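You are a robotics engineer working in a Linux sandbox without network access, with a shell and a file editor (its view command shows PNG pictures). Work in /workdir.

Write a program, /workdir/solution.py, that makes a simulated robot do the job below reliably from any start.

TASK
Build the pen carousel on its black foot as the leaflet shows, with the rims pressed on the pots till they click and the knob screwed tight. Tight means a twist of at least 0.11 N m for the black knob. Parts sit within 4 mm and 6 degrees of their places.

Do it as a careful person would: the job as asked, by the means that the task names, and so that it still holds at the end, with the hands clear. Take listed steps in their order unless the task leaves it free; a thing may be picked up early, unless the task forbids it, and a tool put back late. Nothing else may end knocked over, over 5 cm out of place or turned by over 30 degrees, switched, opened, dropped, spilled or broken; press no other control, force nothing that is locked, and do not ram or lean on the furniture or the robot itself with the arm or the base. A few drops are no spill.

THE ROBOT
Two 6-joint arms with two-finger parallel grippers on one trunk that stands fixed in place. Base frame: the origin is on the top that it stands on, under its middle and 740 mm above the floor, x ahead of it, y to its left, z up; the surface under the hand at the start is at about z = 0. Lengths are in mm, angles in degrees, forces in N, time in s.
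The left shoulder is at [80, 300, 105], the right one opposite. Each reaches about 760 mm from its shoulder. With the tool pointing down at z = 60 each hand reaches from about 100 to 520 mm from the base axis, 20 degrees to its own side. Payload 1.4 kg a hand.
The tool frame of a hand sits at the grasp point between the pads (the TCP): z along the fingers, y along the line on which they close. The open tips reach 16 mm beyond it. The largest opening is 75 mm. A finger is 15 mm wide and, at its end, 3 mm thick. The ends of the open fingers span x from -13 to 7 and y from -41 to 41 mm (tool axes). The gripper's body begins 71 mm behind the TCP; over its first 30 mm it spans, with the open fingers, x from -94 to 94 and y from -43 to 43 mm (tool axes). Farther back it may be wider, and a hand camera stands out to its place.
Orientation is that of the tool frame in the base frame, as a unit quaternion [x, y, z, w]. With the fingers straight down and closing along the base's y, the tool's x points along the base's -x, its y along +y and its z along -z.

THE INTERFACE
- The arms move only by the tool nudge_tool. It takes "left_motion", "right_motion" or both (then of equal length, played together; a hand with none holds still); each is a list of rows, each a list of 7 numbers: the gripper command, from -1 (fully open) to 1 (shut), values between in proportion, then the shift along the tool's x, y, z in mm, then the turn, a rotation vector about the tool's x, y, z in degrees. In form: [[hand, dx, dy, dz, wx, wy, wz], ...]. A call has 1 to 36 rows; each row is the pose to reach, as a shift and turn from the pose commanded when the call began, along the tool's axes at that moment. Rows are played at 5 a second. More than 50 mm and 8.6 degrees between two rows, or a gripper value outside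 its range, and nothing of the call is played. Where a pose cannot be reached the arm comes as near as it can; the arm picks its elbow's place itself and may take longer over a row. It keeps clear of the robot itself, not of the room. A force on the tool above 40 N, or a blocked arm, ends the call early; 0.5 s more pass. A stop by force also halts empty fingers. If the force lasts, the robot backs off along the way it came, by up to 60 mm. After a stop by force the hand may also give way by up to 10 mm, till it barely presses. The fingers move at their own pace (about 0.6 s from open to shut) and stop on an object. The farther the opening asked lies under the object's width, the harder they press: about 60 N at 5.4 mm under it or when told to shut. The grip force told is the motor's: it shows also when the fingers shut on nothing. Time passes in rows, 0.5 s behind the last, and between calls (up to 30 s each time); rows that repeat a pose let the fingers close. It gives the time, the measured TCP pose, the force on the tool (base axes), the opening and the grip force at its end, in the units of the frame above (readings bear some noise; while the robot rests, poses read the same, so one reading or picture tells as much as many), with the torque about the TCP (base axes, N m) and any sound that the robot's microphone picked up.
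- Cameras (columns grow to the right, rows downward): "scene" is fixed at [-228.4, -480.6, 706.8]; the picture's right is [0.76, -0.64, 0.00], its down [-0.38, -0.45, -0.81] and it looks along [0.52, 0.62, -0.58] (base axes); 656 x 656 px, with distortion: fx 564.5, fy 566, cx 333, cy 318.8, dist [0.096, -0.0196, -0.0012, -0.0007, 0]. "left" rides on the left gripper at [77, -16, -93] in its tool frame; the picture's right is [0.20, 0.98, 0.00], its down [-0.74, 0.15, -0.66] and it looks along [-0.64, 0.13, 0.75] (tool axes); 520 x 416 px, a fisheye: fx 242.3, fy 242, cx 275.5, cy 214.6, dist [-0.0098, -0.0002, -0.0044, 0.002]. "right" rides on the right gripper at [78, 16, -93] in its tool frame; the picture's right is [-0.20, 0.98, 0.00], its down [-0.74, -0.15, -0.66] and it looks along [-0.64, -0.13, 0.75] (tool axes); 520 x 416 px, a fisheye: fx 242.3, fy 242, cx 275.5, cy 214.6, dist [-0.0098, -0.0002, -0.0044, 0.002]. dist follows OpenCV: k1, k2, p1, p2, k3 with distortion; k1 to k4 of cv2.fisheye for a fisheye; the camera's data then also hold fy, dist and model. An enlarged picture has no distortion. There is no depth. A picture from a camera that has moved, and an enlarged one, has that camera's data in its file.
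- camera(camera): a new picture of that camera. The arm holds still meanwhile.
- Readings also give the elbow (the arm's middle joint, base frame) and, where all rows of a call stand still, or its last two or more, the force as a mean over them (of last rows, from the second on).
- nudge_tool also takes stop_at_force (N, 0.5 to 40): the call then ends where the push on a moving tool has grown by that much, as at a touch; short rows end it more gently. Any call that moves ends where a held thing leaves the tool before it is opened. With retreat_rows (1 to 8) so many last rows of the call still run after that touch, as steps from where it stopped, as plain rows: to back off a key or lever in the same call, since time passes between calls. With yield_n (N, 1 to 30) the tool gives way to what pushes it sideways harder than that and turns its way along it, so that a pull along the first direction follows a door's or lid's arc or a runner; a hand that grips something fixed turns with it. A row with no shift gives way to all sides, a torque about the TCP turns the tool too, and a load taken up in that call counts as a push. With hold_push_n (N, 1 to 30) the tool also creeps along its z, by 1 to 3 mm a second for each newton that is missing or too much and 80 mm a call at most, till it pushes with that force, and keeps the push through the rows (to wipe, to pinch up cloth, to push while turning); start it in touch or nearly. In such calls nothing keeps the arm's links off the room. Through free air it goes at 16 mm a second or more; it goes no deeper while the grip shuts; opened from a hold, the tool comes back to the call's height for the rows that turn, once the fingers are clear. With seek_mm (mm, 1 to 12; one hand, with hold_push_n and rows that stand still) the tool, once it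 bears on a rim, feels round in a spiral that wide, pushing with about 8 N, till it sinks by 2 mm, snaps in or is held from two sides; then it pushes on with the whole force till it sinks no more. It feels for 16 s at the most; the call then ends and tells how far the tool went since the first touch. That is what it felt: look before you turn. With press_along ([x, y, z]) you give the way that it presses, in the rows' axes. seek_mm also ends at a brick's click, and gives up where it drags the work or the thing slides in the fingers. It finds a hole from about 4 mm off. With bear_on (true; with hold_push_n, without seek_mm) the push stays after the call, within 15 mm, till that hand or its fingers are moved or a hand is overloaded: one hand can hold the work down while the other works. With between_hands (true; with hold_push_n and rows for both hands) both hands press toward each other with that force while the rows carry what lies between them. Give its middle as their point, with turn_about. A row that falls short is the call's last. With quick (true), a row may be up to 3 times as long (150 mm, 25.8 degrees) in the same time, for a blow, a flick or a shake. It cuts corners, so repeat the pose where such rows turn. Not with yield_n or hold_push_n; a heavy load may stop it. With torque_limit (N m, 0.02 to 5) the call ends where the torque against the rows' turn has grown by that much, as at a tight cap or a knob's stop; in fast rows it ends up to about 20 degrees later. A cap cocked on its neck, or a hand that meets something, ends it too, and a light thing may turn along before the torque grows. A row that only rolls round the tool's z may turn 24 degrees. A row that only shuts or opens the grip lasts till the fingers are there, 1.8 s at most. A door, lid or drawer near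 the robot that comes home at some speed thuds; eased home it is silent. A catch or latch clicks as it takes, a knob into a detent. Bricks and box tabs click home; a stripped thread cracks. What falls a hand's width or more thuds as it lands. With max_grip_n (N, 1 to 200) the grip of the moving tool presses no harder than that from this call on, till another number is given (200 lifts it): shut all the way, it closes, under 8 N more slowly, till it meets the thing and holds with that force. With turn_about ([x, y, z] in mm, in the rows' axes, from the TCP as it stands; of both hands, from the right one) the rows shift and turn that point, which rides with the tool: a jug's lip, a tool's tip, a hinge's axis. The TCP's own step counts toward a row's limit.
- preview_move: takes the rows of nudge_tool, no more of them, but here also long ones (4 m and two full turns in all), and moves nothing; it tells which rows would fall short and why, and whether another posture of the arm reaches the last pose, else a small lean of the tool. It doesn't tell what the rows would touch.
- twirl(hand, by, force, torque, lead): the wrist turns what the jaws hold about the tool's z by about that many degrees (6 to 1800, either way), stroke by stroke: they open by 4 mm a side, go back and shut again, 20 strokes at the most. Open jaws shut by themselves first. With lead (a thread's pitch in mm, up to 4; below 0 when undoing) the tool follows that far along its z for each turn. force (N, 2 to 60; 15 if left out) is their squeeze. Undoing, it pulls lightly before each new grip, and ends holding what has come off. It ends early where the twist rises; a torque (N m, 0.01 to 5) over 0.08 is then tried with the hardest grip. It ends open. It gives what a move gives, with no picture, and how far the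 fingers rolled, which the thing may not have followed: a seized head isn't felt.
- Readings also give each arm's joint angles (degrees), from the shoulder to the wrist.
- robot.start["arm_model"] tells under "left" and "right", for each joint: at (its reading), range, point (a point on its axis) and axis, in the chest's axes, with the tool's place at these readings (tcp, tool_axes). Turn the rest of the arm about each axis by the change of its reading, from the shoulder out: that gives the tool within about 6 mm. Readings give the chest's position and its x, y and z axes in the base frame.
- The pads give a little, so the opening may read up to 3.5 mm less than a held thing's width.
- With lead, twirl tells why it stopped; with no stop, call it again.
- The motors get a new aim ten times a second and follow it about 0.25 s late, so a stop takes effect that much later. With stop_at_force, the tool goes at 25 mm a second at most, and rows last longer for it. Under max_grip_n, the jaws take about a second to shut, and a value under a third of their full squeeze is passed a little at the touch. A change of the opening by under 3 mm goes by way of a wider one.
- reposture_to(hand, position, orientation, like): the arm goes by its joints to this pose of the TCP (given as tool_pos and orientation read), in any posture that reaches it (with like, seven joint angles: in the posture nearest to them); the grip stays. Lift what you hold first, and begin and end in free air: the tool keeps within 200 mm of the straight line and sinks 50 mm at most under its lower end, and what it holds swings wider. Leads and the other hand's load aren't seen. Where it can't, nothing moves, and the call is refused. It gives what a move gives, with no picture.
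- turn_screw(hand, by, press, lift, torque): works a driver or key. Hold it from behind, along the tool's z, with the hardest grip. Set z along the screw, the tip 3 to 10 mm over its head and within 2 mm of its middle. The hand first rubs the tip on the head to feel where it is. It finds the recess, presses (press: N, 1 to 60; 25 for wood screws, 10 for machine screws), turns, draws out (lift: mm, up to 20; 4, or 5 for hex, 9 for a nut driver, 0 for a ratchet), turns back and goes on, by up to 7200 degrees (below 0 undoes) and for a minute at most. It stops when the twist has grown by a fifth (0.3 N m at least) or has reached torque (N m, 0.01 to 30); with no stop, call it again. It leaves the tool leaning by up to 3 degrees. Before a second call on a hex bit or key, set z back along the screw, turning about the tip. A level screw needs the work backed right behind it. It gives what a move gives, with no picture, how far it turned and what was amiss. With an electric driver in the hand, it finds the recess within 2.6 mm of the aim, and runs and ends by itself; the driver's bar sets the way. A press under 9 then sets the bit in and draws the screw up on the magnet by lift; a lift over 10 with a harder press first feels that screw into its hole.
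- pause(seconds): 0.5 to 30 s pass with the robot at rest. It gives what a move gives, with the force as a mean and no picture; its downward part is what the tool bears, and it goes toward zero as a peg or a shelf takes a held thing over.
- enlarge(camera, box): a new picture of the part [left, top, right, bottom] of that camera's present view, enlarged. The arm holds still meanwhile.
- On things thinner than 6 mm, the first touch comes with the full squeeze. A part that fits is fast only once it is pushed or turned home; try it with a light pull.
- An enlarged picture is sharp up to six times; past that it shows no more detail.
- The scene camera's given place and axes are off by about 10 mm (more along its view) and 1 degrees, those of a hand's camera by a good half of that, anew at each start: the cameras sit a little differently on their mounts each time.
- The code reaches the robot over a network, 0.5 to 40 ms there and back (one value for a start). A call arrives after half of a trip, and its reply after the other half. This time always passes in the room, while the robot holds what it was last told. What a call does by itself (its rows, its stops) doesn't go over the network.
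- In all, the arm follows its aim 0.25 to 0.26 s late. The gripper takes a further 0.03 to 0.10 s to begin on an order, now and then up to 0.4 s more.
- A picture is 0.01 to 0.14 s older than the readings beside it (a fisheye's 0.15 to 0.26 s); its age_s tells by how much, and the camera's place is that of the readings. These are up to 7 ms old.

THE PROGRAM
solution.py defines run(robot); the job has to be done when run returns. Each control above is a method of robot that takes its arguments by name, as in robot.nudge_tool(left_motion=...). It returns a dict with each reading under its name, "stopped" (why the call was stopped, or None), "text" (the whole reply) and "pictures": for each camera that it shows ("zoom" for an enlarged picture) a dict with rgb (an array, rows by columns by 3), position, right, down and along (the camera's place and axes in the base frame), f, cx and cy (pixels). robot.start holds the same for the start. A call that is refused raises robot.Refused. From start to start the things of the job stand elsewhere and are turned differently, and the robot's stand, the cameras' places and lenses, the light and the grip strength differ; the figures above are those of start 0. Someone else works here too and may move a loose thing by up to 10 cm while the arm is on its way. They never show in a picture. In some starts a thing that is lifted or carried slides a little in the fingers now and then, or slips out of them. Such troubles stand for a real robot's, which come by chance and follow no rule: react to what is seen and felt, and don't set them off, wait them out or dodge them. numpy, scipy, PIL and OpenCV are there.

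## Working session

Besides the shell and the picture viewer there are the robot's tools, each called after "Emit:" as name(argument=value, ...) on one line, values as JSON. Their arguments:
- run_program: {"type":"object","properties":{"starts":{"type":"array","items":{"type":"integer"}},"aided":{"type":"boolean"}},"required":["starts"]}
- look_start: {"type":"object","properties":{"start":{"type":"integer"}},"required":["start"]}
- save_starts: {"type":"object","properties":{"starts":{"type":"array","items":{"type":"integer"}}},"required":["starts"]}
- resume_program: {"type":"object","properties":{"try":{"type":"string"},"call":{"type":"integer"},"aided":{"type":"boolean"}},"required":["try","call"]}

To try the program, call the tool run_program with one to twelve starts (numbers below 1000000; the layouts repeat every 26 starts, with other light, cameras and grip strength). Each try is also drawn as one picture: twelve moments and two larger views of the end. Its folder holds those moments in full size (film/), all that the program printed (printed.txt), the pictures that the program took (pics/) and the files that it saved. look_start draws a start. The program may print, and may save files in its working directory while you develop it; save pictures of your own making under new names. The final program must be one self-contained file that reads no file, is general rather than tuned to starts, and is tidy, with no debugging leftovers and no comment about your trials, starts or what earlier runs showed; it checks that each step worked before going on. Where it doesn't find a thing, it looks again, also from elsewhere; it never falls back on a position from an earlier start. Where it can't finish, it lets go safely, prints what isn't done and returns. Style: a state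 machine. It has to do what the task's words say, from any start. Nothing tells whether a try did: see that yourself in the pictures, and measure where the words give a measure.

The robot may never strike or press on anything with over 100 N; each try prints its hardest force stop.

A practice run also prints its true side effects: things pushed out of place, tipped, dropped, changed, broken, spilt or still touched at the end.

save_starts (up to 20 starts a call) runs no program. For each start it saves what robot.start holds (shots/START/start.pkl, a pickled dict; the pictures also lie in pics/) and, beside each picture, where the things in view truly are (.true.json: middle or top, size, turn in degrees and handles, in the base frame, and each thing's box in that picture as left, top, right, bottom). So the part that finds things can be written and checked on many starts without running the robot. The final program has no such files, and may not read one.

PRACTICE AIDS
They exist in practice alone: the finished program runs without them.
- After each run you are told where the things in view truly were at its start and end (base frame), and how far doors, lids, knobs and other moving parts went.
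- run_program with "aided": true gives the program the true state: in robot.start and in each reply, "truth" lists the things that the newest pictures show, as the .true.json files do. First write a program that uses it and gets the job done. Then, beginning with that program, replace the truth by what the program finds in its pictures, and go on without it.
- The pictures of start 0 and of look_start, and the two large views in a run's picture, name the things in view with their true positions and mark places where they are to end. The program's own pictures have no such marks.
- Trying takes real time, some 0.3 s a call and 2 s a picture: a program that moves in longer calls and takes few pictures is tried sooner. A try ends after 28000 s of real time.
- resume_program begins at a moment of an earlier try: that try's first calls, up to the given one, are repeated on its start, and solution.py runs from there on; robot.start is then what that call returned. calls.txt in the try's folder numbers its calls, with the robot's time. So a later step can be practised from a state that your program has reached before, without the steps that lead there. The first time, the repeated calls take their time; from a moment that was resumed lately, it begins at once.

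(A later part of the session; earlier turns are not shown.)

```bash
cd /workdir && cat src/50_world.py src/60_arm.py
```

```text
# ---------------------------------------------------------------------------------------------
# What is where
# ---------------------------------------------------------------------------------------------

class Thing:
    """A part. Its pose is kept relative to what carries it: a hand, another part or (None) the table."""

    def __init__(self, kind, belief):
        self.kind, self.belief, self.slot = kind, belief, belief.slot()
        self.carrier = self.offset = self.last_seen = None
        self.built_in = False
        self.witnesses = set()

    @property
    def known(self):
        return self.offset is not None

    @property
    def held(self):
        return isinstance(self.carrier, Arm)

    def put(self, offset, sigma, carrier=None):
        self.offset, self.carrier = offset, carrier
        self.belief.reset(self.slot, sigma)

    def forget(self):
        self.last_seen = self.position
        self.carrier = self.offset = None
        self.built_in = False
        self.witnesses = set()

    def loosen(self, sigma):
        self.belief.loosen(self.slot, sigma)

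    def may_have_slid(self, amount=1.0):
        """Allows for sliding between the pads, and for turning about the line that joins them."""
        self.offset = self.offset @ twist_pose(self.belief.mean[self.slot])
        self.belief.mean[self.slot] = 0
        self.belief.loosen(self.slot, amount * np.array([2, 0.2, 2, 0.6, 4, 0.6]), shifted(self.offset, -PAD))
        self.loosen([0, 0, 0, 0, 0, 3 * amount * (self.kind is TURNTABLE)])

    def frame(self):
        own = Frame(self.offset) @ self.belief.frame(self.slot)
        return self.carrier.frame() @ own if self.carrier else own

    @property
    def pose(self):
        own = self.offset @ twist_pose(self.belief.mean[self.slot])
        return self.carrier.pose @ own if self.carrier else own

    @property
    def position(self):
        return self.pose[:3, 3]

    def corners(self):
        span = (-self.kind.radius, self.kind.radius)
        return transform(self.pose, box_corners(span, span, (0, self.kind.height)) * [0.8, 0.8, 1])


class Camera:
    """A camera, fixed in the room or riding on an arm."""

    def __init__(self, robot, name, belief, arm=None):
        picture = robot.start["pictures"].get(name) or robot.camera(camera=name)["pictures"][name]
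        self.robot, self.name, self.belief, self.arm = robot, name, belief, arm
        self.lens, self.cast = Lens(picture), colour_cast(picture)
        self.mount = inverse(arm.read_pose()) @ picture_pose(picture) if arm else picture_pose(picture)
        self.slot = belief.slot([5, 5, 5, 0.4, 0.4, 0.4] if arm else [8, 8, 14, 0.7, 0.7, 0.7])

    def on_mount(self):
        return Frame(self.mount) @ self.belief.frame(self.slot)

    def frame(self):
        return self.arm.frame() @ self.on_mount() if self.arm else self.on_mount()

    def wide(self):
        return View(self.robot.camera(camera=self.name)["pictures"][self.name], self)

    def enlarged(self, middle, size):
        size = int(np.clip(size, self.lens.size.max() / 6, self.lens.size.min()))
        left, top = (int(v) for v in np.clip(middle - size / 2, 0, self.lens.size - size))
        reply = self.robot.enlarge(camera=self.name, box=[left, top, left + size, top + size])
        return View(reply["pictures"]["zoom"], self)

    def close_up(self, points, margin=8):
        """An enlarged picture that shows these points, and at least 90 mm of the scene."""
        points = transform(inverse(self.frame().pose), points)
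        pixels = np.clip(self.lens.project(points), 0, self.lens.size)
        least = 90 * self.lens.focal[0] / norm(points.mean(0))
        return self.enlarged((pixels.min(0) + pixels.max(0)) / 2, max(np.ptp(pixels, axis=0).max() + 2 * margin, least))


class World:
    """The arms, cameras and parts, and how pictures correct what is believed of them."""

    GOOD_FIT = 0.5

    def __init__(self, robot):
        self.belief = Belief()
        self.arms = []
        self.arms += [Arm(robot, name, self) for name in ("left", "right")]
        self.scene = Camera(robot, "scene", self.belief)
        self.cameras = [self.scene] + [arm.camera for arm in self.arms]
        kinds = [FOOT, RING, TURNTABLE, POT, POT, POT, RIM, RIM, RIM, SLEEVE, DISH, COLLAR, KNOB]
        self.things = [Thing(kind, self.belief) for kind in kinds]
        self.foot, self.turntable = self.all(FOOT)[0], self.all(TURNTABLE)[0]
        self.posts, self.ground, self.fence = [], None, None
        self.draw_fence()

    def other(self, arm):
        return self.arms[arm is self.arms[0]]

    def draw_fence(self):
        """Notes the ground that the parts take up, and a fence round that and the arms: beyond it may be walls."""
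        def ring(columns):
            return [(x + radius * math.cos(angle), y + radius * math.sin(angle))
                    for x, y, radius, _ in columns for angle in np.arange(8) * math.pi / 4]

        self.posts += ring(column for thing in self.known() for column in thing.kind.columns(thing.pose)
                           if len(thing.witnesses) > 1)
        if self.posts:
            self.ground = ConvexHull(self.posts).equations
        self.fence = ConvexHull(self.posts + ring((x, arm.base[1], 60, 0) for arm in self.arms for x in (60, 260))).equations

    def all(self, kind):
        return [thing for thing in self.things if thing.kind is kind]

    def known(self):
        return [thing for thing in self.things if thing.known]

    def layout(self):
        """The pose of each part that is known and not in a hand."""
        return {thing: thing.pose for thing in self.known() if not thing.held}

    def screen(self, camera, but=None):
        """A function that tells which points the arms and the known parts hide from a camera."""
        eye = camera.frame().pose[:3, 3]
        parts = [(thing.kind, inverse(thing.pose), transform(thing.pose, UP * thing.kind.height / 2))
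                 for thing in self.known() if thing is not but]
        hands = [(inverse(arm.pose), arm.opening, 0.7 if arm is camera.arm else 2.0) for arm in self.arms]
        balls = np.vstack([arm.shadow_balls(with_camera=arm is not camera.arm) for arm in self.arms] + [MAST_BALLS])

        def passes_within(points, centres, radii):
            ray = points - eye
            share = np.clip((centres - eye) @ ray.T / (ray ** 2).sum(1), 0, 1)
            return norm(eye + share[..., None] * ray - centres[:, None], axis=2) < radii[:, None]

        def hidden(points):
            result = passes_within(points, balls[:, :3], balls[:, 3]).any(0)
            for back, opening, margin in hands:
                result |= gripper_hides(transform(back, points), transform(back, eye), opening, margin)
            for kind, back, middle in parts:
                if passes_within(points, middle[None], np.hypot([kind.radius], kind.height / 2)).any():
                    result |= kind.hides(transform(back, points), transform(back, eye))
            return result

        return hidden

    def match(self, view, kind, pose, spread, hidden, least=0.3, guesses=2, promise=0.1):
        """Looks for a part near a pose, given in the camera's axes.

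        Gives the share of its outline that would show there, and the best fit or None.
        """
        camera = view.camera.frame().pose
        pixel = norm(transform(pose, UP * kind.height / 2)) / view.lens.focal[0]

        def showing(at, points):
            chosen = view.lens.shows(transform(at, points))
            if chosen.any():
                chosen[chosen] = ~hidden(transform(camera @ at, points[chosen]))
            return chosen

        def whole_outline(at):
            return kind.outline(inverse(at)[:3, 3], max(2.5 * pixel, kind.radius / 16))

        def outline_at(at):
            outline = whole_outline(at)
            return outline.only(showing(at, outline.points))

        def skin_at(at):
            skin = kind.facing(inverse(at)[:3, 3])
            return skin[showing(at, skin)]

        if kind.radius < 4 * pixel or not view.lens.shows(transform(pose, [0 * UP, kind.height * UP]), -200).any():
            return 0.0, None
        outline = whole_outline(pose)
        chosen = showing(pose, outline.points)
        seen = float(chosen.mean())
        if seen < least or chosen.sum() < 14:
            return 0.0, None
        skin = skin_at(pose)
        starts, step = view.guesses(pose, spread, outline.only(chosen), skin, kind.colour if len(skin) > 5 else None, guesses)
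        best = None
        for twist, score in starts:
            if score < max(promise, 0.7 * starts[0][1]):
                break
            match = view.fit(pose, spread, outline_at, twist, 1.6 * step)
            if match:
                at = pose @ twist_pose(match.twist)
                skin = view.lens.project(transform(at, skin_at(at)))
                match.colour = float(sample(view.colour_map(kind.colour), skin[None]).mean()) if len(skin) > 5 else 1.0
                match.seen = seen
                if best is None or match.quality > best.quality + 0.03:
                    best = match
        return seen, best

    def track(self, view, thing, least=0.3):
        """Measures a known part in a picture: True if it is there, False if not, None if it doesn't show."""
        frame = view.camera.frame().inverse() @ thing.frame()
        spread = 1.5 * self.belief.spread(frame) + np.diag([0.3, 0.3, 0.3, 0.2, 0.2, 0.0]) ** 2
        seen, match = self.match(view, thing.kind, frame.pose, spread, self.screen(view.camera, thing), least)
        found = match is not None and match.quality > self.GOOD_FIT and match.surprise < 25
        trace("track", self, view, thing, frame, seen, match, found)
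        if found:
            self.belief.update(frame, match.information, match.pull)
            thing.witnesses.add(view.camera)
            return True
        return False if seen > 0.55 else None

    def track_all(self, view):
        """Measures every known part, those first that cannot be mistaken for another."""
        order = [TURNTABLE, DISH, RING, FOOT, COLLAR, POT, RIM, KNOB, SLEEVE]
        things = sorted(self.known(), key=lambda thing: order.index(thing.kind))
        return {thing: self.track(view, thing) for thing in things}

    def exposure(self, camera, thing):
        """The share of a part's outline that a camera can see."""
        eye = camera.frame().pose
        points = transform(thing.pose, thing.kind.outline(transform(inverse(thing.pose), eye[:3, 3]), 5).points)
        return float(np.mean(camera.lens.shows(transform(inverse(eye), points)) & ~self.screen(camera, thing)(points)))

    def inspect(self, thing, witnesses=1):
        """Takes close-ups of a part until so many cameras have found it. Answers like track."""
        results = []
        for exposure, _, camera in sorted(((self.exposure(c, thing), c.name, c) for c in self.cameras), reverse=True):
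            if exposure > 0.3 and results.count(True) < witnesses:
                results.append(self.track(camera.close_up(thing.corners(), 15), thing))
        if results.count(True) >= witnesses or (True in results and False not in results):
            return True
        return False if False in results else None

    def find_fingers(self, arm):
        """Measures where the camera sits on the hand by the outline of the open fingers."""
        outline = finger_outline(arm.opening)
        view = arm.camera.close_up(transform(arm.pose, outline.points), margin=20)
        frame = arm.camera.on_mount().inverse()
        spread = self.belief.spread(frame) + 0.01 * np.eye(6)

        def outline_at(at):
            return outline.only(view.lens.shows(transform(at, outline.points)))

        starts, step = view.guesses(frame.pose, spread, outline, count=6)
        matches = [view.fit(frame.pose, spread, outline_at, twist, 1.6 * step) for twist, _ in starts]
        match = max(filter(None, matches), key=lambda m: m.support, default=None)
        trace("fingers", arm, match)
        if match is None or match.support < 0.65:
            return False
        self.belief.update(frame, match.information, match.pull)
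        return True

    def candidates(self, view, kind, spots, but=None):
        """Where in a picture an upright part of this kind may stand, near these spots: (quality, pose) pairs."""
        camera = view.camera.frame().pose
        back, hidden = inverse(camera), self.screen(view.camera, but)
        middles = transform(back, spots + UP * kind.solids[0].top / 2)
        pixels = view.lens.project(middles)
        reach = (SPOT_STEP * 0.7 + kind.radius) * view.lens.focal[0] / norm(middles, axis=1)
        telltale = view.colour_map("black" if kind is SLEEVE else kind.colour)
        least = 25 if kind is SLEEVE else 0.45 * kind.radius ** 2
        sigma = SPOT_STEP / 4.6
        spread = np.diag([sigma, sigma, 0.5, 0.5, 0.5, 20 if kind is TURNTABLE else 0]) ** 2
        found = []
        for index in np.flatnonzero(view.lens.shows(middles, -20)):
            (left, top), (right, bottom) = np.maximum([pixels[index] - reach[index], pixels[index] + reach[index]], 0).astype(int)
            if telltale[top:bottom, left:right].sum() * (norm(middles[index]) / view.lens.focal[0]) ** 2 < least:
                continue
            pose = make_pose(spots[index])
            _, match = self.match(view, kind, back @ pose, spread, lambda points: np.zeros(len(points), bool), promise=0.2)
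            if match and match.quality > 0.3:
                pose = pose @ twist_pose(match.twist * [1, 1, 0, 0, 0, 1])
                ray = unit(transform(inverse(pose), camera[:3, 3])) * norm(middles[index]) * 0.02
                near = np.diag([1.5, 1.5, 0.5, 1, 1, 3 if kind is TURNTABLE else 0]) ** 2
                near[:3, :3] += np.outer(ray, ray)
                seen, match = self.match(view, kind, back @ pose, near, hidden, least=0.4, guesses=1)
                if match and match.quality > 0.4:
                    found.append((match.quality * (0.75 + 0.25 * seen), pose))
        return found


SPOT_STEP = 50.0
MAST_BALLS = np.array([(0, 0, z, 24) for z in range(60, 900, 25)] + [(0, 0, 25, 50)], float)


# ---------------------------------------------------------------------------------------------
# Moving an arm
# ---------------------------------------------------------------------------------------------

class Setback(Exception):
    """Something did not go as planned."""


class Arm:
    """An arm: where its hand truly is, and how to bring it to a true pose in spite of friction."""

    WOBBLE = np.array([0.1, 0.12, 0.12, 0.2, 0.2, 0.2])
    STIFFNESS = np.array([1.4, 1.4, 1.4, 0.17, 0.17, 0.17])
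    LINK_MASSES = np.array([1.3, 0.9, 0.8, 0.7])
    BEARS = np.array([[0, 0, 0, 0], [1, 1, 1, 1], [0, 1, 1, 1], [0, 0, 1, 1], [0, 0, 0, 1], [0, 0, 0, 1]])

    def __init__(self, robot, name, world):
        self.robot, self.name, self.world = robot, name, world
        self.side = 1 if name == "left" else -1
        self.base = arm_base(self.side)
        belief = self.belief = world.belief
        self.base_slot = belief.slot([3, 3, 3, 0.8, 0.8, 0.3])
        self.offset_slot = belief.slot([1.2, 1.5, 1.5, 2.2, 2.2, 2.2])
        self.sag_slot = belief.slot([0, 0.15, 0.25, 1.2, 1.2, 0])
        self.play_slot = belief.slot(0.1, [-0.22, -0.03, -0.03, -0.08, -0.2, -0.2])
        self.scale_slot = belief.slot(0.6)
        self.wobble_slot = belief.slot(self.WOBBLE)
        self.joint_slots = slice(self.offset_slot.start, self.wobble_slot.stop)
        self.joints = None
        self.read(robot.start)
        self.command = self.joints.copy()
        self.lead = np.array([[-0.6, -1.1, -1.3, -0.8, -0.8, -0.7], [0.6, 0.6, 0.9, 0.8, 0.8, 0.7]])
        self.asked_opening = self.opening
        self.in_step = False
        self.direction, self.slack = np.zeros(6), np.zeros(6)
        self.camera = Camera(robot, name, belief, self)

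    def read(self, reply):
        joints = np.delete(np.array(reply[self.name + "_joint angles"], float), 2)
        miss = reply[self.name + "_tool_pos"] - self.base - arm_chain(joints, self.side)[0][:3, 3]
        slope = arm_jacobian(joints, self.side)[:3]
        joints += slope.T @ np.linalg.solve(slope @ slope.T + 8 * np.eye(3), miss)
        if self.joints is not None and norm(joints - self.joints) > 0.3:
            self.belief.reset(self.wobble_slot, self.WOBBLE, keep=0.98 * math.exp(-norm(joints - self.joints) / 80))
        self.joints = joints
        self.opening = float(reply[self.name + "_grip_width"])
        self.force = np.array(reply[self.name + "_contact_force"], float)
        self.torque = np.array(reply[self.name + "_ft_torque"], float)

    def read_pose(self):
        return shifted(arm_chain(self.joints, self.side)[0], self.base)

    def _error_terms(self, joints, slack):
        """What each joint's error grows with: nothing, its load, the motor's pull, its angle, and chance."""
        tool, points, axes = arm_chain(joints, self.side)
        weights = np.array([(points[1] + points[2]) / 2, (points[2] + points[3]) / 2, points[4],
                            transform(tool, [-39, 0, -86])])
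        masses = self.BEARS * self.LINK_MASSES
        lever = masses @ weights - masses.sum(1)[:, None] * points
        load = 0.0098 * (lever[:, 0] * axes[:, 1] - lever[:, 1] * axes[:, 0])
        return np.array([np.ones(6), load - [0, 5, 4, 0.6, 0, 0], slack,
                         (joints - [20, 10, 100, 40, 90, 0]) * RAD, np.ones(6)])

    def _error(self, joints, slack):
        return (self._error_terms(joints, slack) * self.belief.mean[self.joint_slots].reshape(-1, 6)).sum(0)

    def _stand(self):
        return shifted(twist_pose(self.belief.mean[self.base_slot]), self.base)

    def true_joints(self):
        return self.joints + self._error(self.joints, self.slack)

    @property
    def pose(self):
        return self._stand() @ arm_chain(self.true_joints(), self.side)[0]

    def frame(self):
        joints = self.true_joints()
        hand = Frame(arm_chain(joints, self.side)[0])
        slope = np.kron(np.eye(2), hand.pose[:3, :3].T) @ arm_jacobian(joints, self.side)
        terms = self._error_terms(self.joints, self.slack)
        hand.slope[:, self.joint_slots] = np.hstack([slope * term for term in terms])
        return Frame(make_pose(self.base)) @ self.belief.frame(self.base_slot) @ hand

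    def solve(self, pose, margin=2.0, slack=0.0):
        """The joint readings at which the hand truly has this pose, or None if there are none."""
        true = arm_joints(inverse(self._stand()) @ pose, self.side)
        if true is None:
            return None
        joints = true - self._error(true - self.belief.mean[self.offset_slot], slack + np.zeros(6))
        return joints if (joints > JOINT_LOW + margin).all() and (joints < JOINT_HIGH - margin).all() else None

    def links(self, joints):
        """Balls that cover the links at these joint readings."""
        _, points, axes = arm_chain(joints + self.belief.mean[self.offset_slot], self.side)
        return link_balls(points + self.base, axes, self.side)

    def rough_hand(self):
        """Two big balls that cover the hand and its camera."""
        return np.c_[transform(self.pose, [(-35, 0, -60), (60, 0, -105)]), (90, 50)]

    def shadow_balls(self, with_camera):
        """The balls that can hide something from a camera, the fingers and palm left out."""
        hand = hand_balls(self.opening, self.side)[-15:None if with_camera else -10]
        hand[:, :3] = transform(self.pose, hand[:, :3])
        return np.vstack([hand, self.links(self.joints), [(*self.base[:2], 40, 50)]])

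    def _take(self, reply):
        for arm in self.world.arms:
            arm.read(reply)
        trace("reply", self, reply)
        return reply

    def synchronise(self):
        """Gives the arm an absolute command, so that the relative ones that follow are known exactly."""
        joints = np.clip(self.joints, JOINT_LOW + 1, JOINT_HIGH - 1)
        pose = shifted(arm_chain(joints, self.side)[0], self.base)
        try:
            self._take(self.robot.reposture_to(hand=self.name, position=pose[:3, 3].tolist(),
                                               orientation=Rotation.from_matrix(pose[:3, :3]).as_quat().tolist(),
                                               like=np.insert(joints, 2, 0).tolist()))
        except self.robot.Refused:
            return
        self.command, self.in_step = joints, True

    def _rows(self, commands):
        back = inverse(arm_chain(self.command, self.side)[0])
        grip = float(np.clip(1 - 2 * self.asked_opening / FULL_OPENING, -1, 1))
        return [[grip, *pose_twist(back @ arm_chain(joints, self.side)[0]).tolist()] for joints in commands]

    def send(self, commands, **options):
        """Plays joint commands, one for each row. Gives the last reply with the text of all."""
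        commands = np.clip(commands, JOINT_LOW - [0, 0, 6, 0, 0, 0], JOINT_HIGH)
        steps, text = [], ""
        for start, end in zip([self.command, *commands], commands):
            twist = pose_twist(inverse(arm_chain(start, self.side)[0]) @ arm_chain(end, self.side)[0])
            steps += list(np.linspace(start, end, int(max(norm(twist[:3]) / 46, norm(twist[3:]) / 8.2)) + 2)[1:])
        for first in range(0, len(steps), 36):
            batch = steps[first:first + 36]
            reply = self.robot.nudge_tool(**{self.name + "_motion": self._rows(batch)}, **options)
            self.command = batch[-1]
            text += self._take(reply)["text"]
            if reply["stopped"] or "out of reach" in reply["text"]:
                self.command, self.in_step = self.joints.copy(), False
                break
        return {**reply, "text": text}

    def _commands(self, path):
        """The commands that take the joints through these readings, leading each by its friction."""
        commands, command, last = [], self.command, self.joints
        self.direction = np.zeros(6)
        for joints in path:
            moves = abs(joints - last) > np.where((joints - last) * self.direction > 0, 0, 0.09)
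            self.direction = np.where(moves, np.sign(joints - last), self.direction)
            self.slack = np.clip(self.slack + moves * (joints - last) / 0.22, -1, 1)
            last = np.where(moves, joints, last)
            command = np.where(moves, joints + np.where(self.direction > 0, self.lead[1], self.lead[0]), command)
            commands.append(command)
        return commands

    def follow(self, path, free=True, rest=2, **options):
        """Moves through joint readings, then eases the motors so that friction holds the joints still.

        In free air a joint that has moved trails its command by just its friction, which is learnt from that.
        """
        before, commands = self.joints, self._commands(path)
        eased = path[-1] + self.lead.mean(0)
        reply = self.send(commands + [commands[-1]] * rest + [eased], **options)
        if free and not reply["stopped"]:
            short = np.clip(path[-1] - self.joints, -1, 1) * (np.ptp([before, *path], axis=0) > 0.3)
            self.lead += short * (0.25 + 0.15 * self.direction * [[-1], [1]])
        return reply

    def joint_path(self, poses, speed):
        """Joint readings, one for each row, that take the hand along true poses at `speed` mm a row."""
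        way, last, slack = [self.joints], self.solve(self.pose, -9), self.slack
        for pose in poses:
            joints = self.solve(pose, 0.5)
            if joints is None:
                raise Setback(f"the {self.name} arm cannot reach so far")
            slack = np.where(abs(joints - last) > 0.09, np.sign(joints - last), slack)
            last = np.where((joints - last) * slack > 0, joints, last)
            way.append(joints - self.belief.mean[self.play_slot] * slack)
        way = np.array(way)
        hands = [arm_chain(joints, self.side)[0] for joints in way]
        twists = np.array([pose_twist(inverse(a) @ b) for a, b in zip(hands, hands[1:])])
        lengths = np.max([norm(twists[:, :3], axis=1), 5 * norm(twists[:, 3:], axis=1),
                          3.5 * abs(np.diff(way, axis=0)).max(1)], 0)
        marks = np.r_[0, np.cumsum(lengths + 1e-6)]
        count = math.ceil(marks[-1] / speed) + 2
        pace = np.minimum(np.minimum(np.arange(1, count + 1) / 2, (np.arange(count, 0, -1) - 0.6) / 2.8), 1)
        stops = np.cumsum(pace) / pace.sum() * marks[-1]
        return np.stack([np.interp(stops, marks, column) for column in way.T], 1)

    def glide(self, poses, speed, **options):
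        return self.follow(self.joint_path(poses, speed), **options)

    def straight(self, pose, speed, **options):
        return self.glide(stance_line(self, pose_stance(self, self.pose), pose_stance(self, pose), 5), speed, **options)

    def rise(self, height, speed=12):
        """Goes straight up, as far as that is within reach."""
        poses = [shifted(self.pose, step * UP) for step in np.linspace(0, height, int(height / 5) + 2)[1:]]
        poses = list(itertools.takewhile(lambda pose: self.solve(pose, 0.5) is not None, poses))
        if poses:
            self.glide(poses, speed, free=False)

    def travel(self, pose, ignore=()):
        """Goes to a pose by a free way."""
        load = self.load
        legs = Planner(self.world, self, max(self.opening, self.asked_opening), self.world.layout(), ignore, load).way(pose)
        trace("travel", self.name, pose_stance(self, pose), legs and [len(leg) for leg in legs])
        if legs is None:
            raise Setback(f"the {self.name} arm has no free way")
        if not self.in_step:
            self.synchronise()
        for leg in legs:
            stopped = self.glide(leg, 28 if load else 38)["stopped"]
            self.check_grip()
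            if stopped or norm(self.miss(leg[-1])) > 20:
                raise Setback(f"the {self.name} arm was held up on its way")

    @property
    def load(self):
        return next((thing for thing in self.world.things if thing.carrier is self), None)

    def grips(self, kind):
        return -5 < self.opening - kind.width < 3

    def check_grip(self):
        if self.load and not self.grips(self.load.kind):
            raise Setback(f"the {self.load.kind.name} has slipped out of the fingers")

    def miss(self, pose, point=PAD):
        """From where a point of the hand (tool axes) is to where this pose would put it."""
        return transform(pose, point) - transform(self.pose, point)

    def settle(self, pose, point=PAD, within=0.7, tries=4):
        """Brings a point of the hand to its place, the last bit with the wrist alone. Gives the level miss."""
        for _ in range(tries):
            miss, turn = self.miss(pose, point), norm(pose_twist(inverse(self.pose) @ pose)[3:])
            trace("settle", _, miss, round(turn, 1))
            if norm(miss) > 3.5 or abs(miss[2]) > 0.8 + within or turn > 1 + within:
                self.glide([pose], 8)
            elif norm(miss[:2]) > within:
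                step = np.zeros(6)
                step[3:5] = np.linalg.lstsq(self._slope(point)[:2, 3:5], miss[:2], rcond=0.2)[0]
                self.follow([self.joints + share * step for share in (0.6, 0.9)])
            else:
                break
        trace("settled", self.miss(pose, point))
        return norm(self.miss(pose, point)[:2])

    def _slope(self, point):
        """How a point of the hand moves with each joint, in mm for a degree."""
        slope = arm_jacobian(self.true_joints(), self.side)
        return slope[:3] + np.cross(slope[3:].T, self.pose[:3, :3] @ point).T * RAD

    def strain_for(self, force, point=PAD):
        """How far the commands must lead the soft joints for a point of the hand to push with a force."""
        return force @ self._slope(point) / RAD / 1000 / self.STIFFNESS

    def set_opening(self, opening):
        self.asked_opening = min(opening, FULL_OPENING)
        return self.send([self.command] * 3)

    def shut(self, squeeze):
        self.asked_opening = 0.0
        return self.send([self.command] * 5, max_grip_n=squeeze)
```

```bash
cd /workdir && cat src/70_planner.py src/80_scout.py
```

```text
# ---------------------------------------------------------------------------------------------
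# Finding a free way
# ---------------------------------------------------------------------------------------------

HOVER = 14.0
AWKWARD = 3.0
HOME = np.array([0.0, 175, 245, 0, 35, 0])


def pose_stance(arm, pose):
    """A hand's pose as a stance: the pads' bearing, distance and height from the arm, swivel, tilt and roll."""
    pad = transform(pose, PAD)
    azimuth, tilt, roll = Rotation.from_matrix(pose[:3, :3] @ rot_x(180)).as_euler("ZYX", degrees=True)
    bearing = heading(pad - arm.base)
    return np.array([bearing, norm((pad - arm.base)[:2]), pad[2], wrap(azimuth - bearing - 180), tilt, roll])


def stance_pose(arm, stance):
    bearing, distance, height, swivel, tilt, roll = stance
    rotation = hand_rotation(bearing + 180 + swivel, tilt, roll)
    return make_pose(arm.base * [1, 1, 0] + rot_z(bearing) @ [distance, 0, height] - rotation @ PAD, rotation)


def stance_gap(a, b):
    """About how far the hand's farthest corner travels between stances."""
    change = abs(a - b)
    around = change[..., 0] * RAD * np.maximum((a[..., 1] + b[..., 1]) / 2, 150)
    return np.hypot(around, norm(change[..., 1:3], axis=-1)) + 1.5 * norm(change[..., 3:], axis=-1)


def stance_line(arm, a, b, step=10):
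    return [stance_pose(arm, stance) for stance in np.linspace(a, b, int(stance_gap(a, b) / step) + 2)[1:]]


class Planner:
    """Keeps one arm, and what it carries, clear of everything else."""

    CLUTTER = 22

    def __init__(self, world, arm, opening, layout, ignore=(), load=None):
        self.arm = arm
        self.hand = hand_balls(opening, arm.side)
        self.body = slice(2 * len(FINGER_BALLS), len(self.hand))
        if load:
            skin = transform(inverse(arm.pose) @ load.pose, load.kind.skin)
            self.hand = np.vstack([self.hand, np.c_[skin, np.full(len(skin), 1 + load.kind.radius / 25)]])
        self.columns = np.array([(0, 0, 28, 2000), (0, 0, 52, 80)] + [(*a.base[:2], 48, 130) for a in world.arms]
                                + [column for thing, pose in layout.items() if thing not in ignore
                                   for column in thing.kind.columns(pose)])
        other = world.other(arm)
        self.other = np.vstack([other.links(other.joints), other.rough_hand()])
        self.fence = world.fence

    def _gaps(self, balls, columns):
        beside = norm(balls[:, None, :2] - columns[:, :2], axis=2) - columns[:, 2]
        above = balls[:, 2:3] - columns[:, 3]
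        to_columns = np.hypot(np.maximum(beside, 0), np.maximum(above, 0)).min(1)
        return np.minimum(to_columns, ball_gaps(balls[:, :3], self.other)) - balls[:, 3]

    def check(self, pose):
        """The smallest gap round the arm at a pose (below 0 if it can't be there), and how awkward the pose is."""
        joints = self.arm.solve(pose)
        if joints is None:
            return -99.0, 0.0
        hand, links = np.c_[transform(pose, self.hand[:, :3]), self.hand[:, 3]], self.arm.links(joints)
        gaps = np.minimum(self._gaps(hand, self.columns), ball_gaps(hand[:, :3], links[:8]) - hand[:, 3])
        gaps[self.body] -= 2
        floor = (hand[self.body, 2] - hand[self.body, 3]).min()
        gap = min(gaps.min(), self._gaps(links[4:], self.columns).min() - 5, floor)
        outside = ((hand[:, :2] @ self.fence[:, :2].T + self.fence[:, 2]).max(1) + hand[:, 3]).max()
        cramp = np.minimum(joints - JOINT_LOW, JOINT_HIGH - joints).min()
        return gap, float(2 * ramp(floor, self.CLUTTER + 10, self.CLUTTER - 5) + 6 * ramp(outside, 35, 125)
                          + 2 * ramp(cramp, 10, 2) ** 2)

    def column_cost(self, pose, heights, least=1.5):
        """The cost of moving the hand up or down through these heights over a pose."""
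        worst = 0.0
        for height in heights:
            gap, awkward = self.check(shifted(pose, height * UP))
            if gap < least:
                return math.inf
            worst = max(worst, awkward + 5 * float(ramp(gap, 18, 0)) ** 2)
        return worst

    def _line_cost(self, a, b, least):
        cost = 0.0
        poses = stance_line(self.arm, a, b)
        for pose in poses[3::4] + [pose for index, pose in enumerate(poses) if index % 4 != 3]:
            gap, awkward = self.check(pose)
            if gap < least:
                return math.inf
            cost += 0.3 * awkward + 4 * float(ramp(gap, 35, 5)) ** 2
        return cost / len(poses)

    def way(self, goal):
        """Poses that lead from where the hand is to a goal, or None."""
        ends = [pose_stance(self.arm, pose) for pose in (self.arm.pose, goal)]
        gaps = [self.check(pose)[0] for pose in (self.arm.pose, goal)]
        if gaps[1] < 0:
            return None
        least = max(min(12, gaps[0] - 1, gaps[1] - 1), -5)
        nodes = [end + [0, -back, rise, 0, lean_back, 0] for end in ends for rise in (30, 70, 120, 180)
                 for back, lean_back in ((0, 0), (0, 15), (50, 0))]
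        bearings = np.linspace(ends[0][0], ends[1][0], 3)
        nodes += [np.array([bearing, distance, height, 0, tilt, 0]) for bearing in bearings
                  for distance in (200, 300, 420) for height, tilt in ((150, 25), (230, 35), (300, 50))]
        nodes = np.array(ends + [node for node in nodes if self.check(stance_pose(self.arm, node))[0] > least])
        costs = stance_gap(nodes[:, None], nodes) + 25
        checked = set()
        while True:
            _, before = dijkstra(costs, indices=1, return_predecessors=True)
            if before[0] < 0:
                return None
            route = [0]
            while route[-1] != 1:
                route.append(before[route[-1]])
            legs = list(zip(route, route[1:]))
            fresh = [leg for leg in legs if frozenset(leg) not in checked]
            if not fresh:
                return [stance_line(self.arm, nodes[a], nodes[b]) for a, b in legs]
            a, b = fresh[0]
            checked.add(frozenset((a, b)))
            costs[a, b] = costs[b, a] = costs[a, b] * (1 + self._line_cost(nodes[a], nodes[b], least))


@dataclass
class Step:
    """Where a part goes: to `seat`, in the axes of the part of an earlier step or (None) of the table.

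    It begins to engage `depth` above its seat.
    """

    kind: Kind
    after: "Step | None"
    seat: np.ndarray
    depth: float
    thing: Thing | None = None
    done: bool = False

    @property
    def support(self):
        return self.after and self.after.thing

    def target(self, layout):
        return transform(layout[self.support], self.seat) if self.after else self.seat


@dataclass
class Grasp:
    """How a part is moved: the hand's tilt, its azimuth at both ends, and how far over its seat it is let go."""

    cost: float
    thing: Thing = None
    arm: Arm = None
    tilt: float = 0.0
    pick_azimuth: float = 0.0
    place_azimuth: float = 0.0
    slide: float = 0.0
    pick_cost: float = math.inf
    step: Step = None


class GraspPlanner:
    """Chooses the arm and the hand's angles for moving a part, with the parts laid out as given."""

    TILTS = (30, 25, 35, 20, 40, 10, 45, 0, 50, 53)
    SWIVELS = sorted(range(-120, 121, 15), key=abs)

    def __init__(self, world, layout):
        self.world, self.layout = world, layout

    def _azimuths(self, arm, position):
        bearing = 15 * round(heading(position - arm.base) / 15)
        return [(bearing + 180 + swivel, (swivel / 90) ** 2) for swivel in self.SWIVELS]

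    def picks(self, thing, arm, tilt, limit, ignore=()):
        """Yields (cost, azimuth) for the ways to pick a part up that cost less than `limit`."""
        kind, position = thing.kind, self.layout[thing][:3, 3]
        planner = Planner(self.world, arm, kind.opening, self.layout, (thing, *ignore))
        for azimuth, cost in self._azimuths(arm, position):
            if cost < limit:
                cost += planner.column_cost(hand_pose(position + kind.grip_height * UP, azimuth, tilt), (0, 32, 16))
                if cost < limit:
                    yield cost, azimuth

    def places(self, thing, step, arm, tilt, limit):
        """Yields (cost, azimuth, slide). The first parts slide the last way down, as the post meets the palm."""
        kind, position = thing.kind, step.target(self.layout)
        ignore = (thing, *(self.world.all(DISH) if kind is COLLAR and step.support else ()),
                  *([step.support] if kind is RIM else ()))
        planner = Planner(self.world, arm, kind.opening, self.layout, ignore)
        for azimuth, cost in self._azimuths(arm, position):
            if cost >= limit:
                return
            pose, top, slide = hand_pose(position + kind.grip_height * UP, azimuth, tilt), step.depth + HOVER, 0
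            if kind in (RING, TURNTABLE) and step.support:
                slide = next((height for height in range(0, 100, 4) if planner.check(shifted(pose, height * UP))[0] > 4), 100)
            cost += slide / 40 + planner.column_cost(pose, np.linspace(top + 6, slide + 12 * (slide > 0), 4))
            if cost < limit:
                yield cost, azimuth, slide

    def best(self, thing, step, enough=0.0):
        """The cheapest way to bring a part to a step's seat; the search ends early at one that is cheap enough."""
        best = Grasp(math.inf)
        for tilt, arm in itertools.product(self.TILTS, self.world.arms):
            base = ((tilt - 28) / 25) ** 2 + norm(step.target(self.layout) - arm.base) / 1500
            picks = sorted(self.picks(thing, arm, tilt, best.cost - base))
            places = list(self.places(thing, step, arm, tilt, best.cost - base - picks[0][0])) if picks else []
            for (pick, start), (place, end, slide) in itertools.product(picks, places):
                cost = base + pick + place + (thing.kind is TURNTABLE) * abs(wrap(end - start, 120)) / 5
                if cost < best.cost:
                    best = Grasp(cost, thing, arm, tilt, start, end, slide, pick, step)
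            if best.pick_cost < enough:
                break
        return best

    def choose(self, step, things, enough):
        """The grasp for a step. Of like parts, those near the foot go first, as they get harder to reach."""
        grasps = []
        for thing in sorted(things, key=lambda thing: norm(self.layout[thing][:3, 3] - self.world.foot.position)):
            grasps.append(self.best(thing, step, enough))
            if grasps[-1].pick_cost < AWKWARD:
                return grasps[-1]
            grasps[-1].thing = thing
        return min(grasps, key=lambda grasp: grasp.cost)

    def free_spots(self, thing):
        """Spots on the table with room for a part, the roomiest and handiest first."""
        foot = self.world.foot.position
        spots = np.array([foot * [1, 1, 0] + (x, y, 0) for x in range(-300, 301, 25) for y in range(-300, 301, 25)])
        columns = np.array([(0, 0, 60, 0), (*foot[:2], TURNTABLE.radius + 10, 0)]
                           + [(*arm.base[:2], 110, 0) for arm in self.world.arms]
                           + [column for other, pose in self.layout.items() if other is not thing
                              for column in other.kind.columns(pose)])
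        room = (cdist(spots[:, :2], columns[:, :2]) - columns[:, 2]).min(1) - thing.kind.radius
        inside = -(spots[:, :2] @ self.world.ground[:, :2].T + self.world.ground[:, 2]).max(1) - thing.kind.radius
        arm = min(self.world.arms, key=lambda arm: norm(arm.base - foot))
        costs = abs(norm((spots - arm.base)[:, :2], axis=1) - 350) / 100 - np.minimum(room, 60) / 20 - np.minimum(inside, 30) / 30
        chosen = []
        for index in np.argsort(costs):
            if room[index] > 18 and inside[index] > 0 and all(norm(spots[index] - spot) > 40 for spot in chosen):
                chosen.append(spots[index])
        return chosen[:16]

    def set_aside(self, thing, worth):
        """The best way to move a part to a free spot, with `worth(pose)` as the further cost of having it there."""
        best, least = None, math.inf
        for spot in self.free_spots(thing):
            later = worth(make_pose(spot))
            if later < least:
                grasp = self.best(thing, Step(thing.kind, None, spot, 0), enough=1)
                if later + grasp.cost < least:
                    best, least = grasp, later + grasp.cost
                    if least - grasp.pick_cost < 2:
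                        break
        return best

    def can_pick(self, thing, ignore=()):
        return any(next(self.picks(thing, arm, tilt, math.inf, ignore), None)
                   for tilt, arm in itertools.product(self.TILTS, self.world.arms))


def forecast(world, steps):
    """Plays the open steps through in thought. Yields each with its grasp and the layout at its turn."""
    layout = world.layout()
    loose = [thing for thing in layout if not thing.built_in]
    for step in steps:
        things = [thing for thing in loose if thing.kind is step.kind]
        if step.done or not things or step.support is None:
            continue
        grasp = GraspPlanner(world, layout).choose(step, things, enough=1)
        step.thing = grasp.thing
        yield step, grasp, layout
        loose.remove(step.thing)
        layout = {**layout, step.thing: make_pose(step.target(layout), layout[step.thing][:3, :3])}


def next_grasp(world, steps, may_clear):
    """The next move: the leaflet's next step, or first setting aside a part that would be hard to get at."""
    now = GraspPlanner(world, world.layout())
    current = next(step for step in steps if not step.done)
    for step, grasp, layout in forecast(world, steps) if may_clear else ():
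        thing = step.thing
        reach = norm((thing.position - world.foot.position)[:2]) - thing.kind.radius
        crowds = current.kind is TURNTABLE and step is not current and thing.kind.height > 20 and reach < TURNTABLE.radius + 7
        trace("forecast", thing.kind.name, round(grasp.pick_cost, 1), crowds) if crowds or grasp.pick_cost > 1 else 0
        if not crowds and grasp.pick_cost < AWKWARD or (step is current and grasp.cost < math.inf):
            continue
        if now.can_pick(thing):
            movers = [thing]
        else:
            movers = [other for other in now.layout if not other.built_in and other.kind not in (TURNTABLE, current.kind)
                      and other is not thing and norm(other.position - thing.position) < 220 and now.can_pick(thing, [other])]
        for mover in movers:
            def worth(pose):
                cost = GraspPlanner(world, {**layout, mover: pose}).best(thing, step, enough=0.5).pick_cost
                return cost if cost < AWKWARD else math.inf if mover is thing else 3

            aside = now.set_aside(mover, worth)
            if aside and (crowds or aside.pick_cost < grasp.pick_cost - 1):
                return aside
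    things = [thing for thing in now.layout if thing.kind is current.kind and not thing.built_in]
    grasp = now.choose(current, things, enough=0)
    if grasp.cost == math.inf:
        raise Setback(f"no hand can bring the {current.kind.name} to its place")
    return grasp


# ---------------------------------------------------------------------------------------------
# Finding the parts
# ---------------------------------------------------------------------------------------------

class Scout:
    """Looks for the parts whose places aren't known, and has each find confirmed by a second camera."""

    TILE = 150.0

    def __init__(self, world):
        self.world = world
        spots = np.array([(x, y, 0) for x in np.arange(0, 800, SPOT_STEP) for y in np.arange(-700, 701, SPOT_STEP)])
        self.spots = spots[cdist(spots, [arm.base for arm in world.arms]).min(1) < 740]
        self.mistakes = []

    def missing(self):
        return [thing for thing in self.world.things if not thing.known]

    def middle(self):
        known = self.world.known()
        return np.mean([thing.position for thing in known], 0) if known else np.array([350.0, 0, 0])

    def home(self, arm):
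        """A pose out of the way, from which the hand's camera still sees the foot."""
        foot = self.world.foot
        bearing = heading(foot.position - arm.base) + 35 * arm.side if foot.known else 0
        return stance_pose(arm, np.r_[bearing, HOME[1:]])

    def go_home(self, arm):
        if norm(arm.miss(self.home(arm))) > 20:
            arm.travel(self.home(arm))

    def _occupied(self, kind, position):
        return (any(norm((thing.position - position)[:2]) < 0.8 * (thing.kind.radius + kind.radius)
                    for thing in self.world.known() if thing.position[2] < kind.height)
                or sum(kind is other and norm(position - place) < 20 for other, place in self.mistakes) > 1)

    def scan(self, view, spots):
        """Takes the best candidates in a picture for the missing parts."""
        kinds = dict.fromkeys(thing.kind for thing in self.missing())
        found = [(quality, kind, pose) for kind in kinds for quality, pose in self.world.candidates(view, kind, spots)]
        for quality, kind, pose in sorted(found, key=lambda item: -item[0]):
            thing = next((thing for thing in self.missing() if thing.kind is kind), None)
            if thing and quality > 0.5 and not self._occupied(kind, pose[:3, 3]):
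                trace("found", kind.name, pose[:2, 3], round(quality, 2))
                thing.put(pose, [20, 20, 0.2, 0.15, 0.15, 3 * (kind is TURNTABLE)])
                if not self.world.track(view, thing):
                    thing.forget()

    def scan_tiles(self, camera, spots):
        """Goes over the spots in enlarged pictures, in their order."""
        spots = spots[camera.lens.shows(transform(inverse(camera.frame().pose), spots))]
        spots = spots[~self.world.screen(camera)(spots + 15 * UP)]
        while len(spots) and self.missing():
            near = spots[norm(spots - spots[0], axis=1) < 1.5 * self.TILE]
            inside = norm(spots - (near.mean(0) + spots[0]) / 2, axis=1) < self.TILE
            corners = (spots[inside, None] + box_corners((-40, 40), (-40, 40), (0, 60))).reshape(-1, 3)
            self.scan(camera.close_up(corners), self.spots[cdist(self.spots, spots[inside]).min(1) < 1.1 * SPOT_STEP])
            spots = spots[~inside]

    def confirm(self):
        """Drops the finds that no second camera bears out."""
        for thing in self.world.known():
            if len(thing.witnesses) < 2 and self.world.inspect(thing, witnesses=2) is False:
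                trace("dropped", thing.kind.name, thing.position)
                self.mistakes.append((thing.kind, thing.position))
                thing.forget()
        self.world.draw_fence()

    def around(self, middles, radius):
        gaps = cdist(self.spots[:, :2], np.array(middles)[:, :2]).min(1)
        return self.spots[np.argsort(gaps)][:np.sum(gaps < radius)]

    def survey(self):
        """Finds the parts in the scene camera, then lets each hand look at them, which calibrates it."""
        world = self.world
        self.scan(world.scene.wide(), self.spots)
        self.scan_tiles(world.scene, self.around([self.middle()], 330 if len(world.known()) > 3 else 900))
        for arm in world.arms:
            bearing = heading(self.middle() - arm.base)
            for stance in ([bearing, *HOME[1:]], [bearing - 12 * arm.side, 200, 215, 20 * arm.side, 22, 0], None):
                arm.travel(stance_pose(arm, stance) if stance else self.home(arm))
                view = arm.camera.wide()
                world.track_all(view)
                self.scan(view, self.around([self.middle()], 400))
        self.confirm()

    def search(self):
        """Looks for missing parts: where they were last, then all round, then from other places."""
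        world = self.world
        hints = [thing.last_seen for thing in self.missing() if thing.last_seen is not None]
        for spots in ([self.around(hints, 140)] if hints else []) + [self.around([self.middle()], 380)]:
            for camera in world.cameras:
                if self.missing():
                    self.scan_tiles(camera, spots)
                    self.confirm()
        for arm in sorted(world.arms, key=lambda arm: norm(arm.base - self.middle())):
            bearing, distance = heading(self.middle() - arm.base), norm(self.middle() - arm.base)
            for turn, reach, swivel in ((0, 175, 0), (-35, 220, 0), (35, 220, 0), (-25, distance, 45), (25, distance, -45)):
                pose = stance_pose(arm, [bearing + turn, min(reach, 400), 235, swivel, 35 if swivel else 25, 0])
                if self.missing() and Planner(world, arm, arm.opening, world.layout()).check(pose)[0] > 20:
                    arm.travel(pose)
                    view = arm.camera.wide()
                    world.track_all(view)
                    self.scan(view, self.spots)
                    self.scan_tiles(world.scene, self.around(hints or [self.middle()], 140 if hints else 330))
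                    self.confirm()
        self.mistakes.clear()
```

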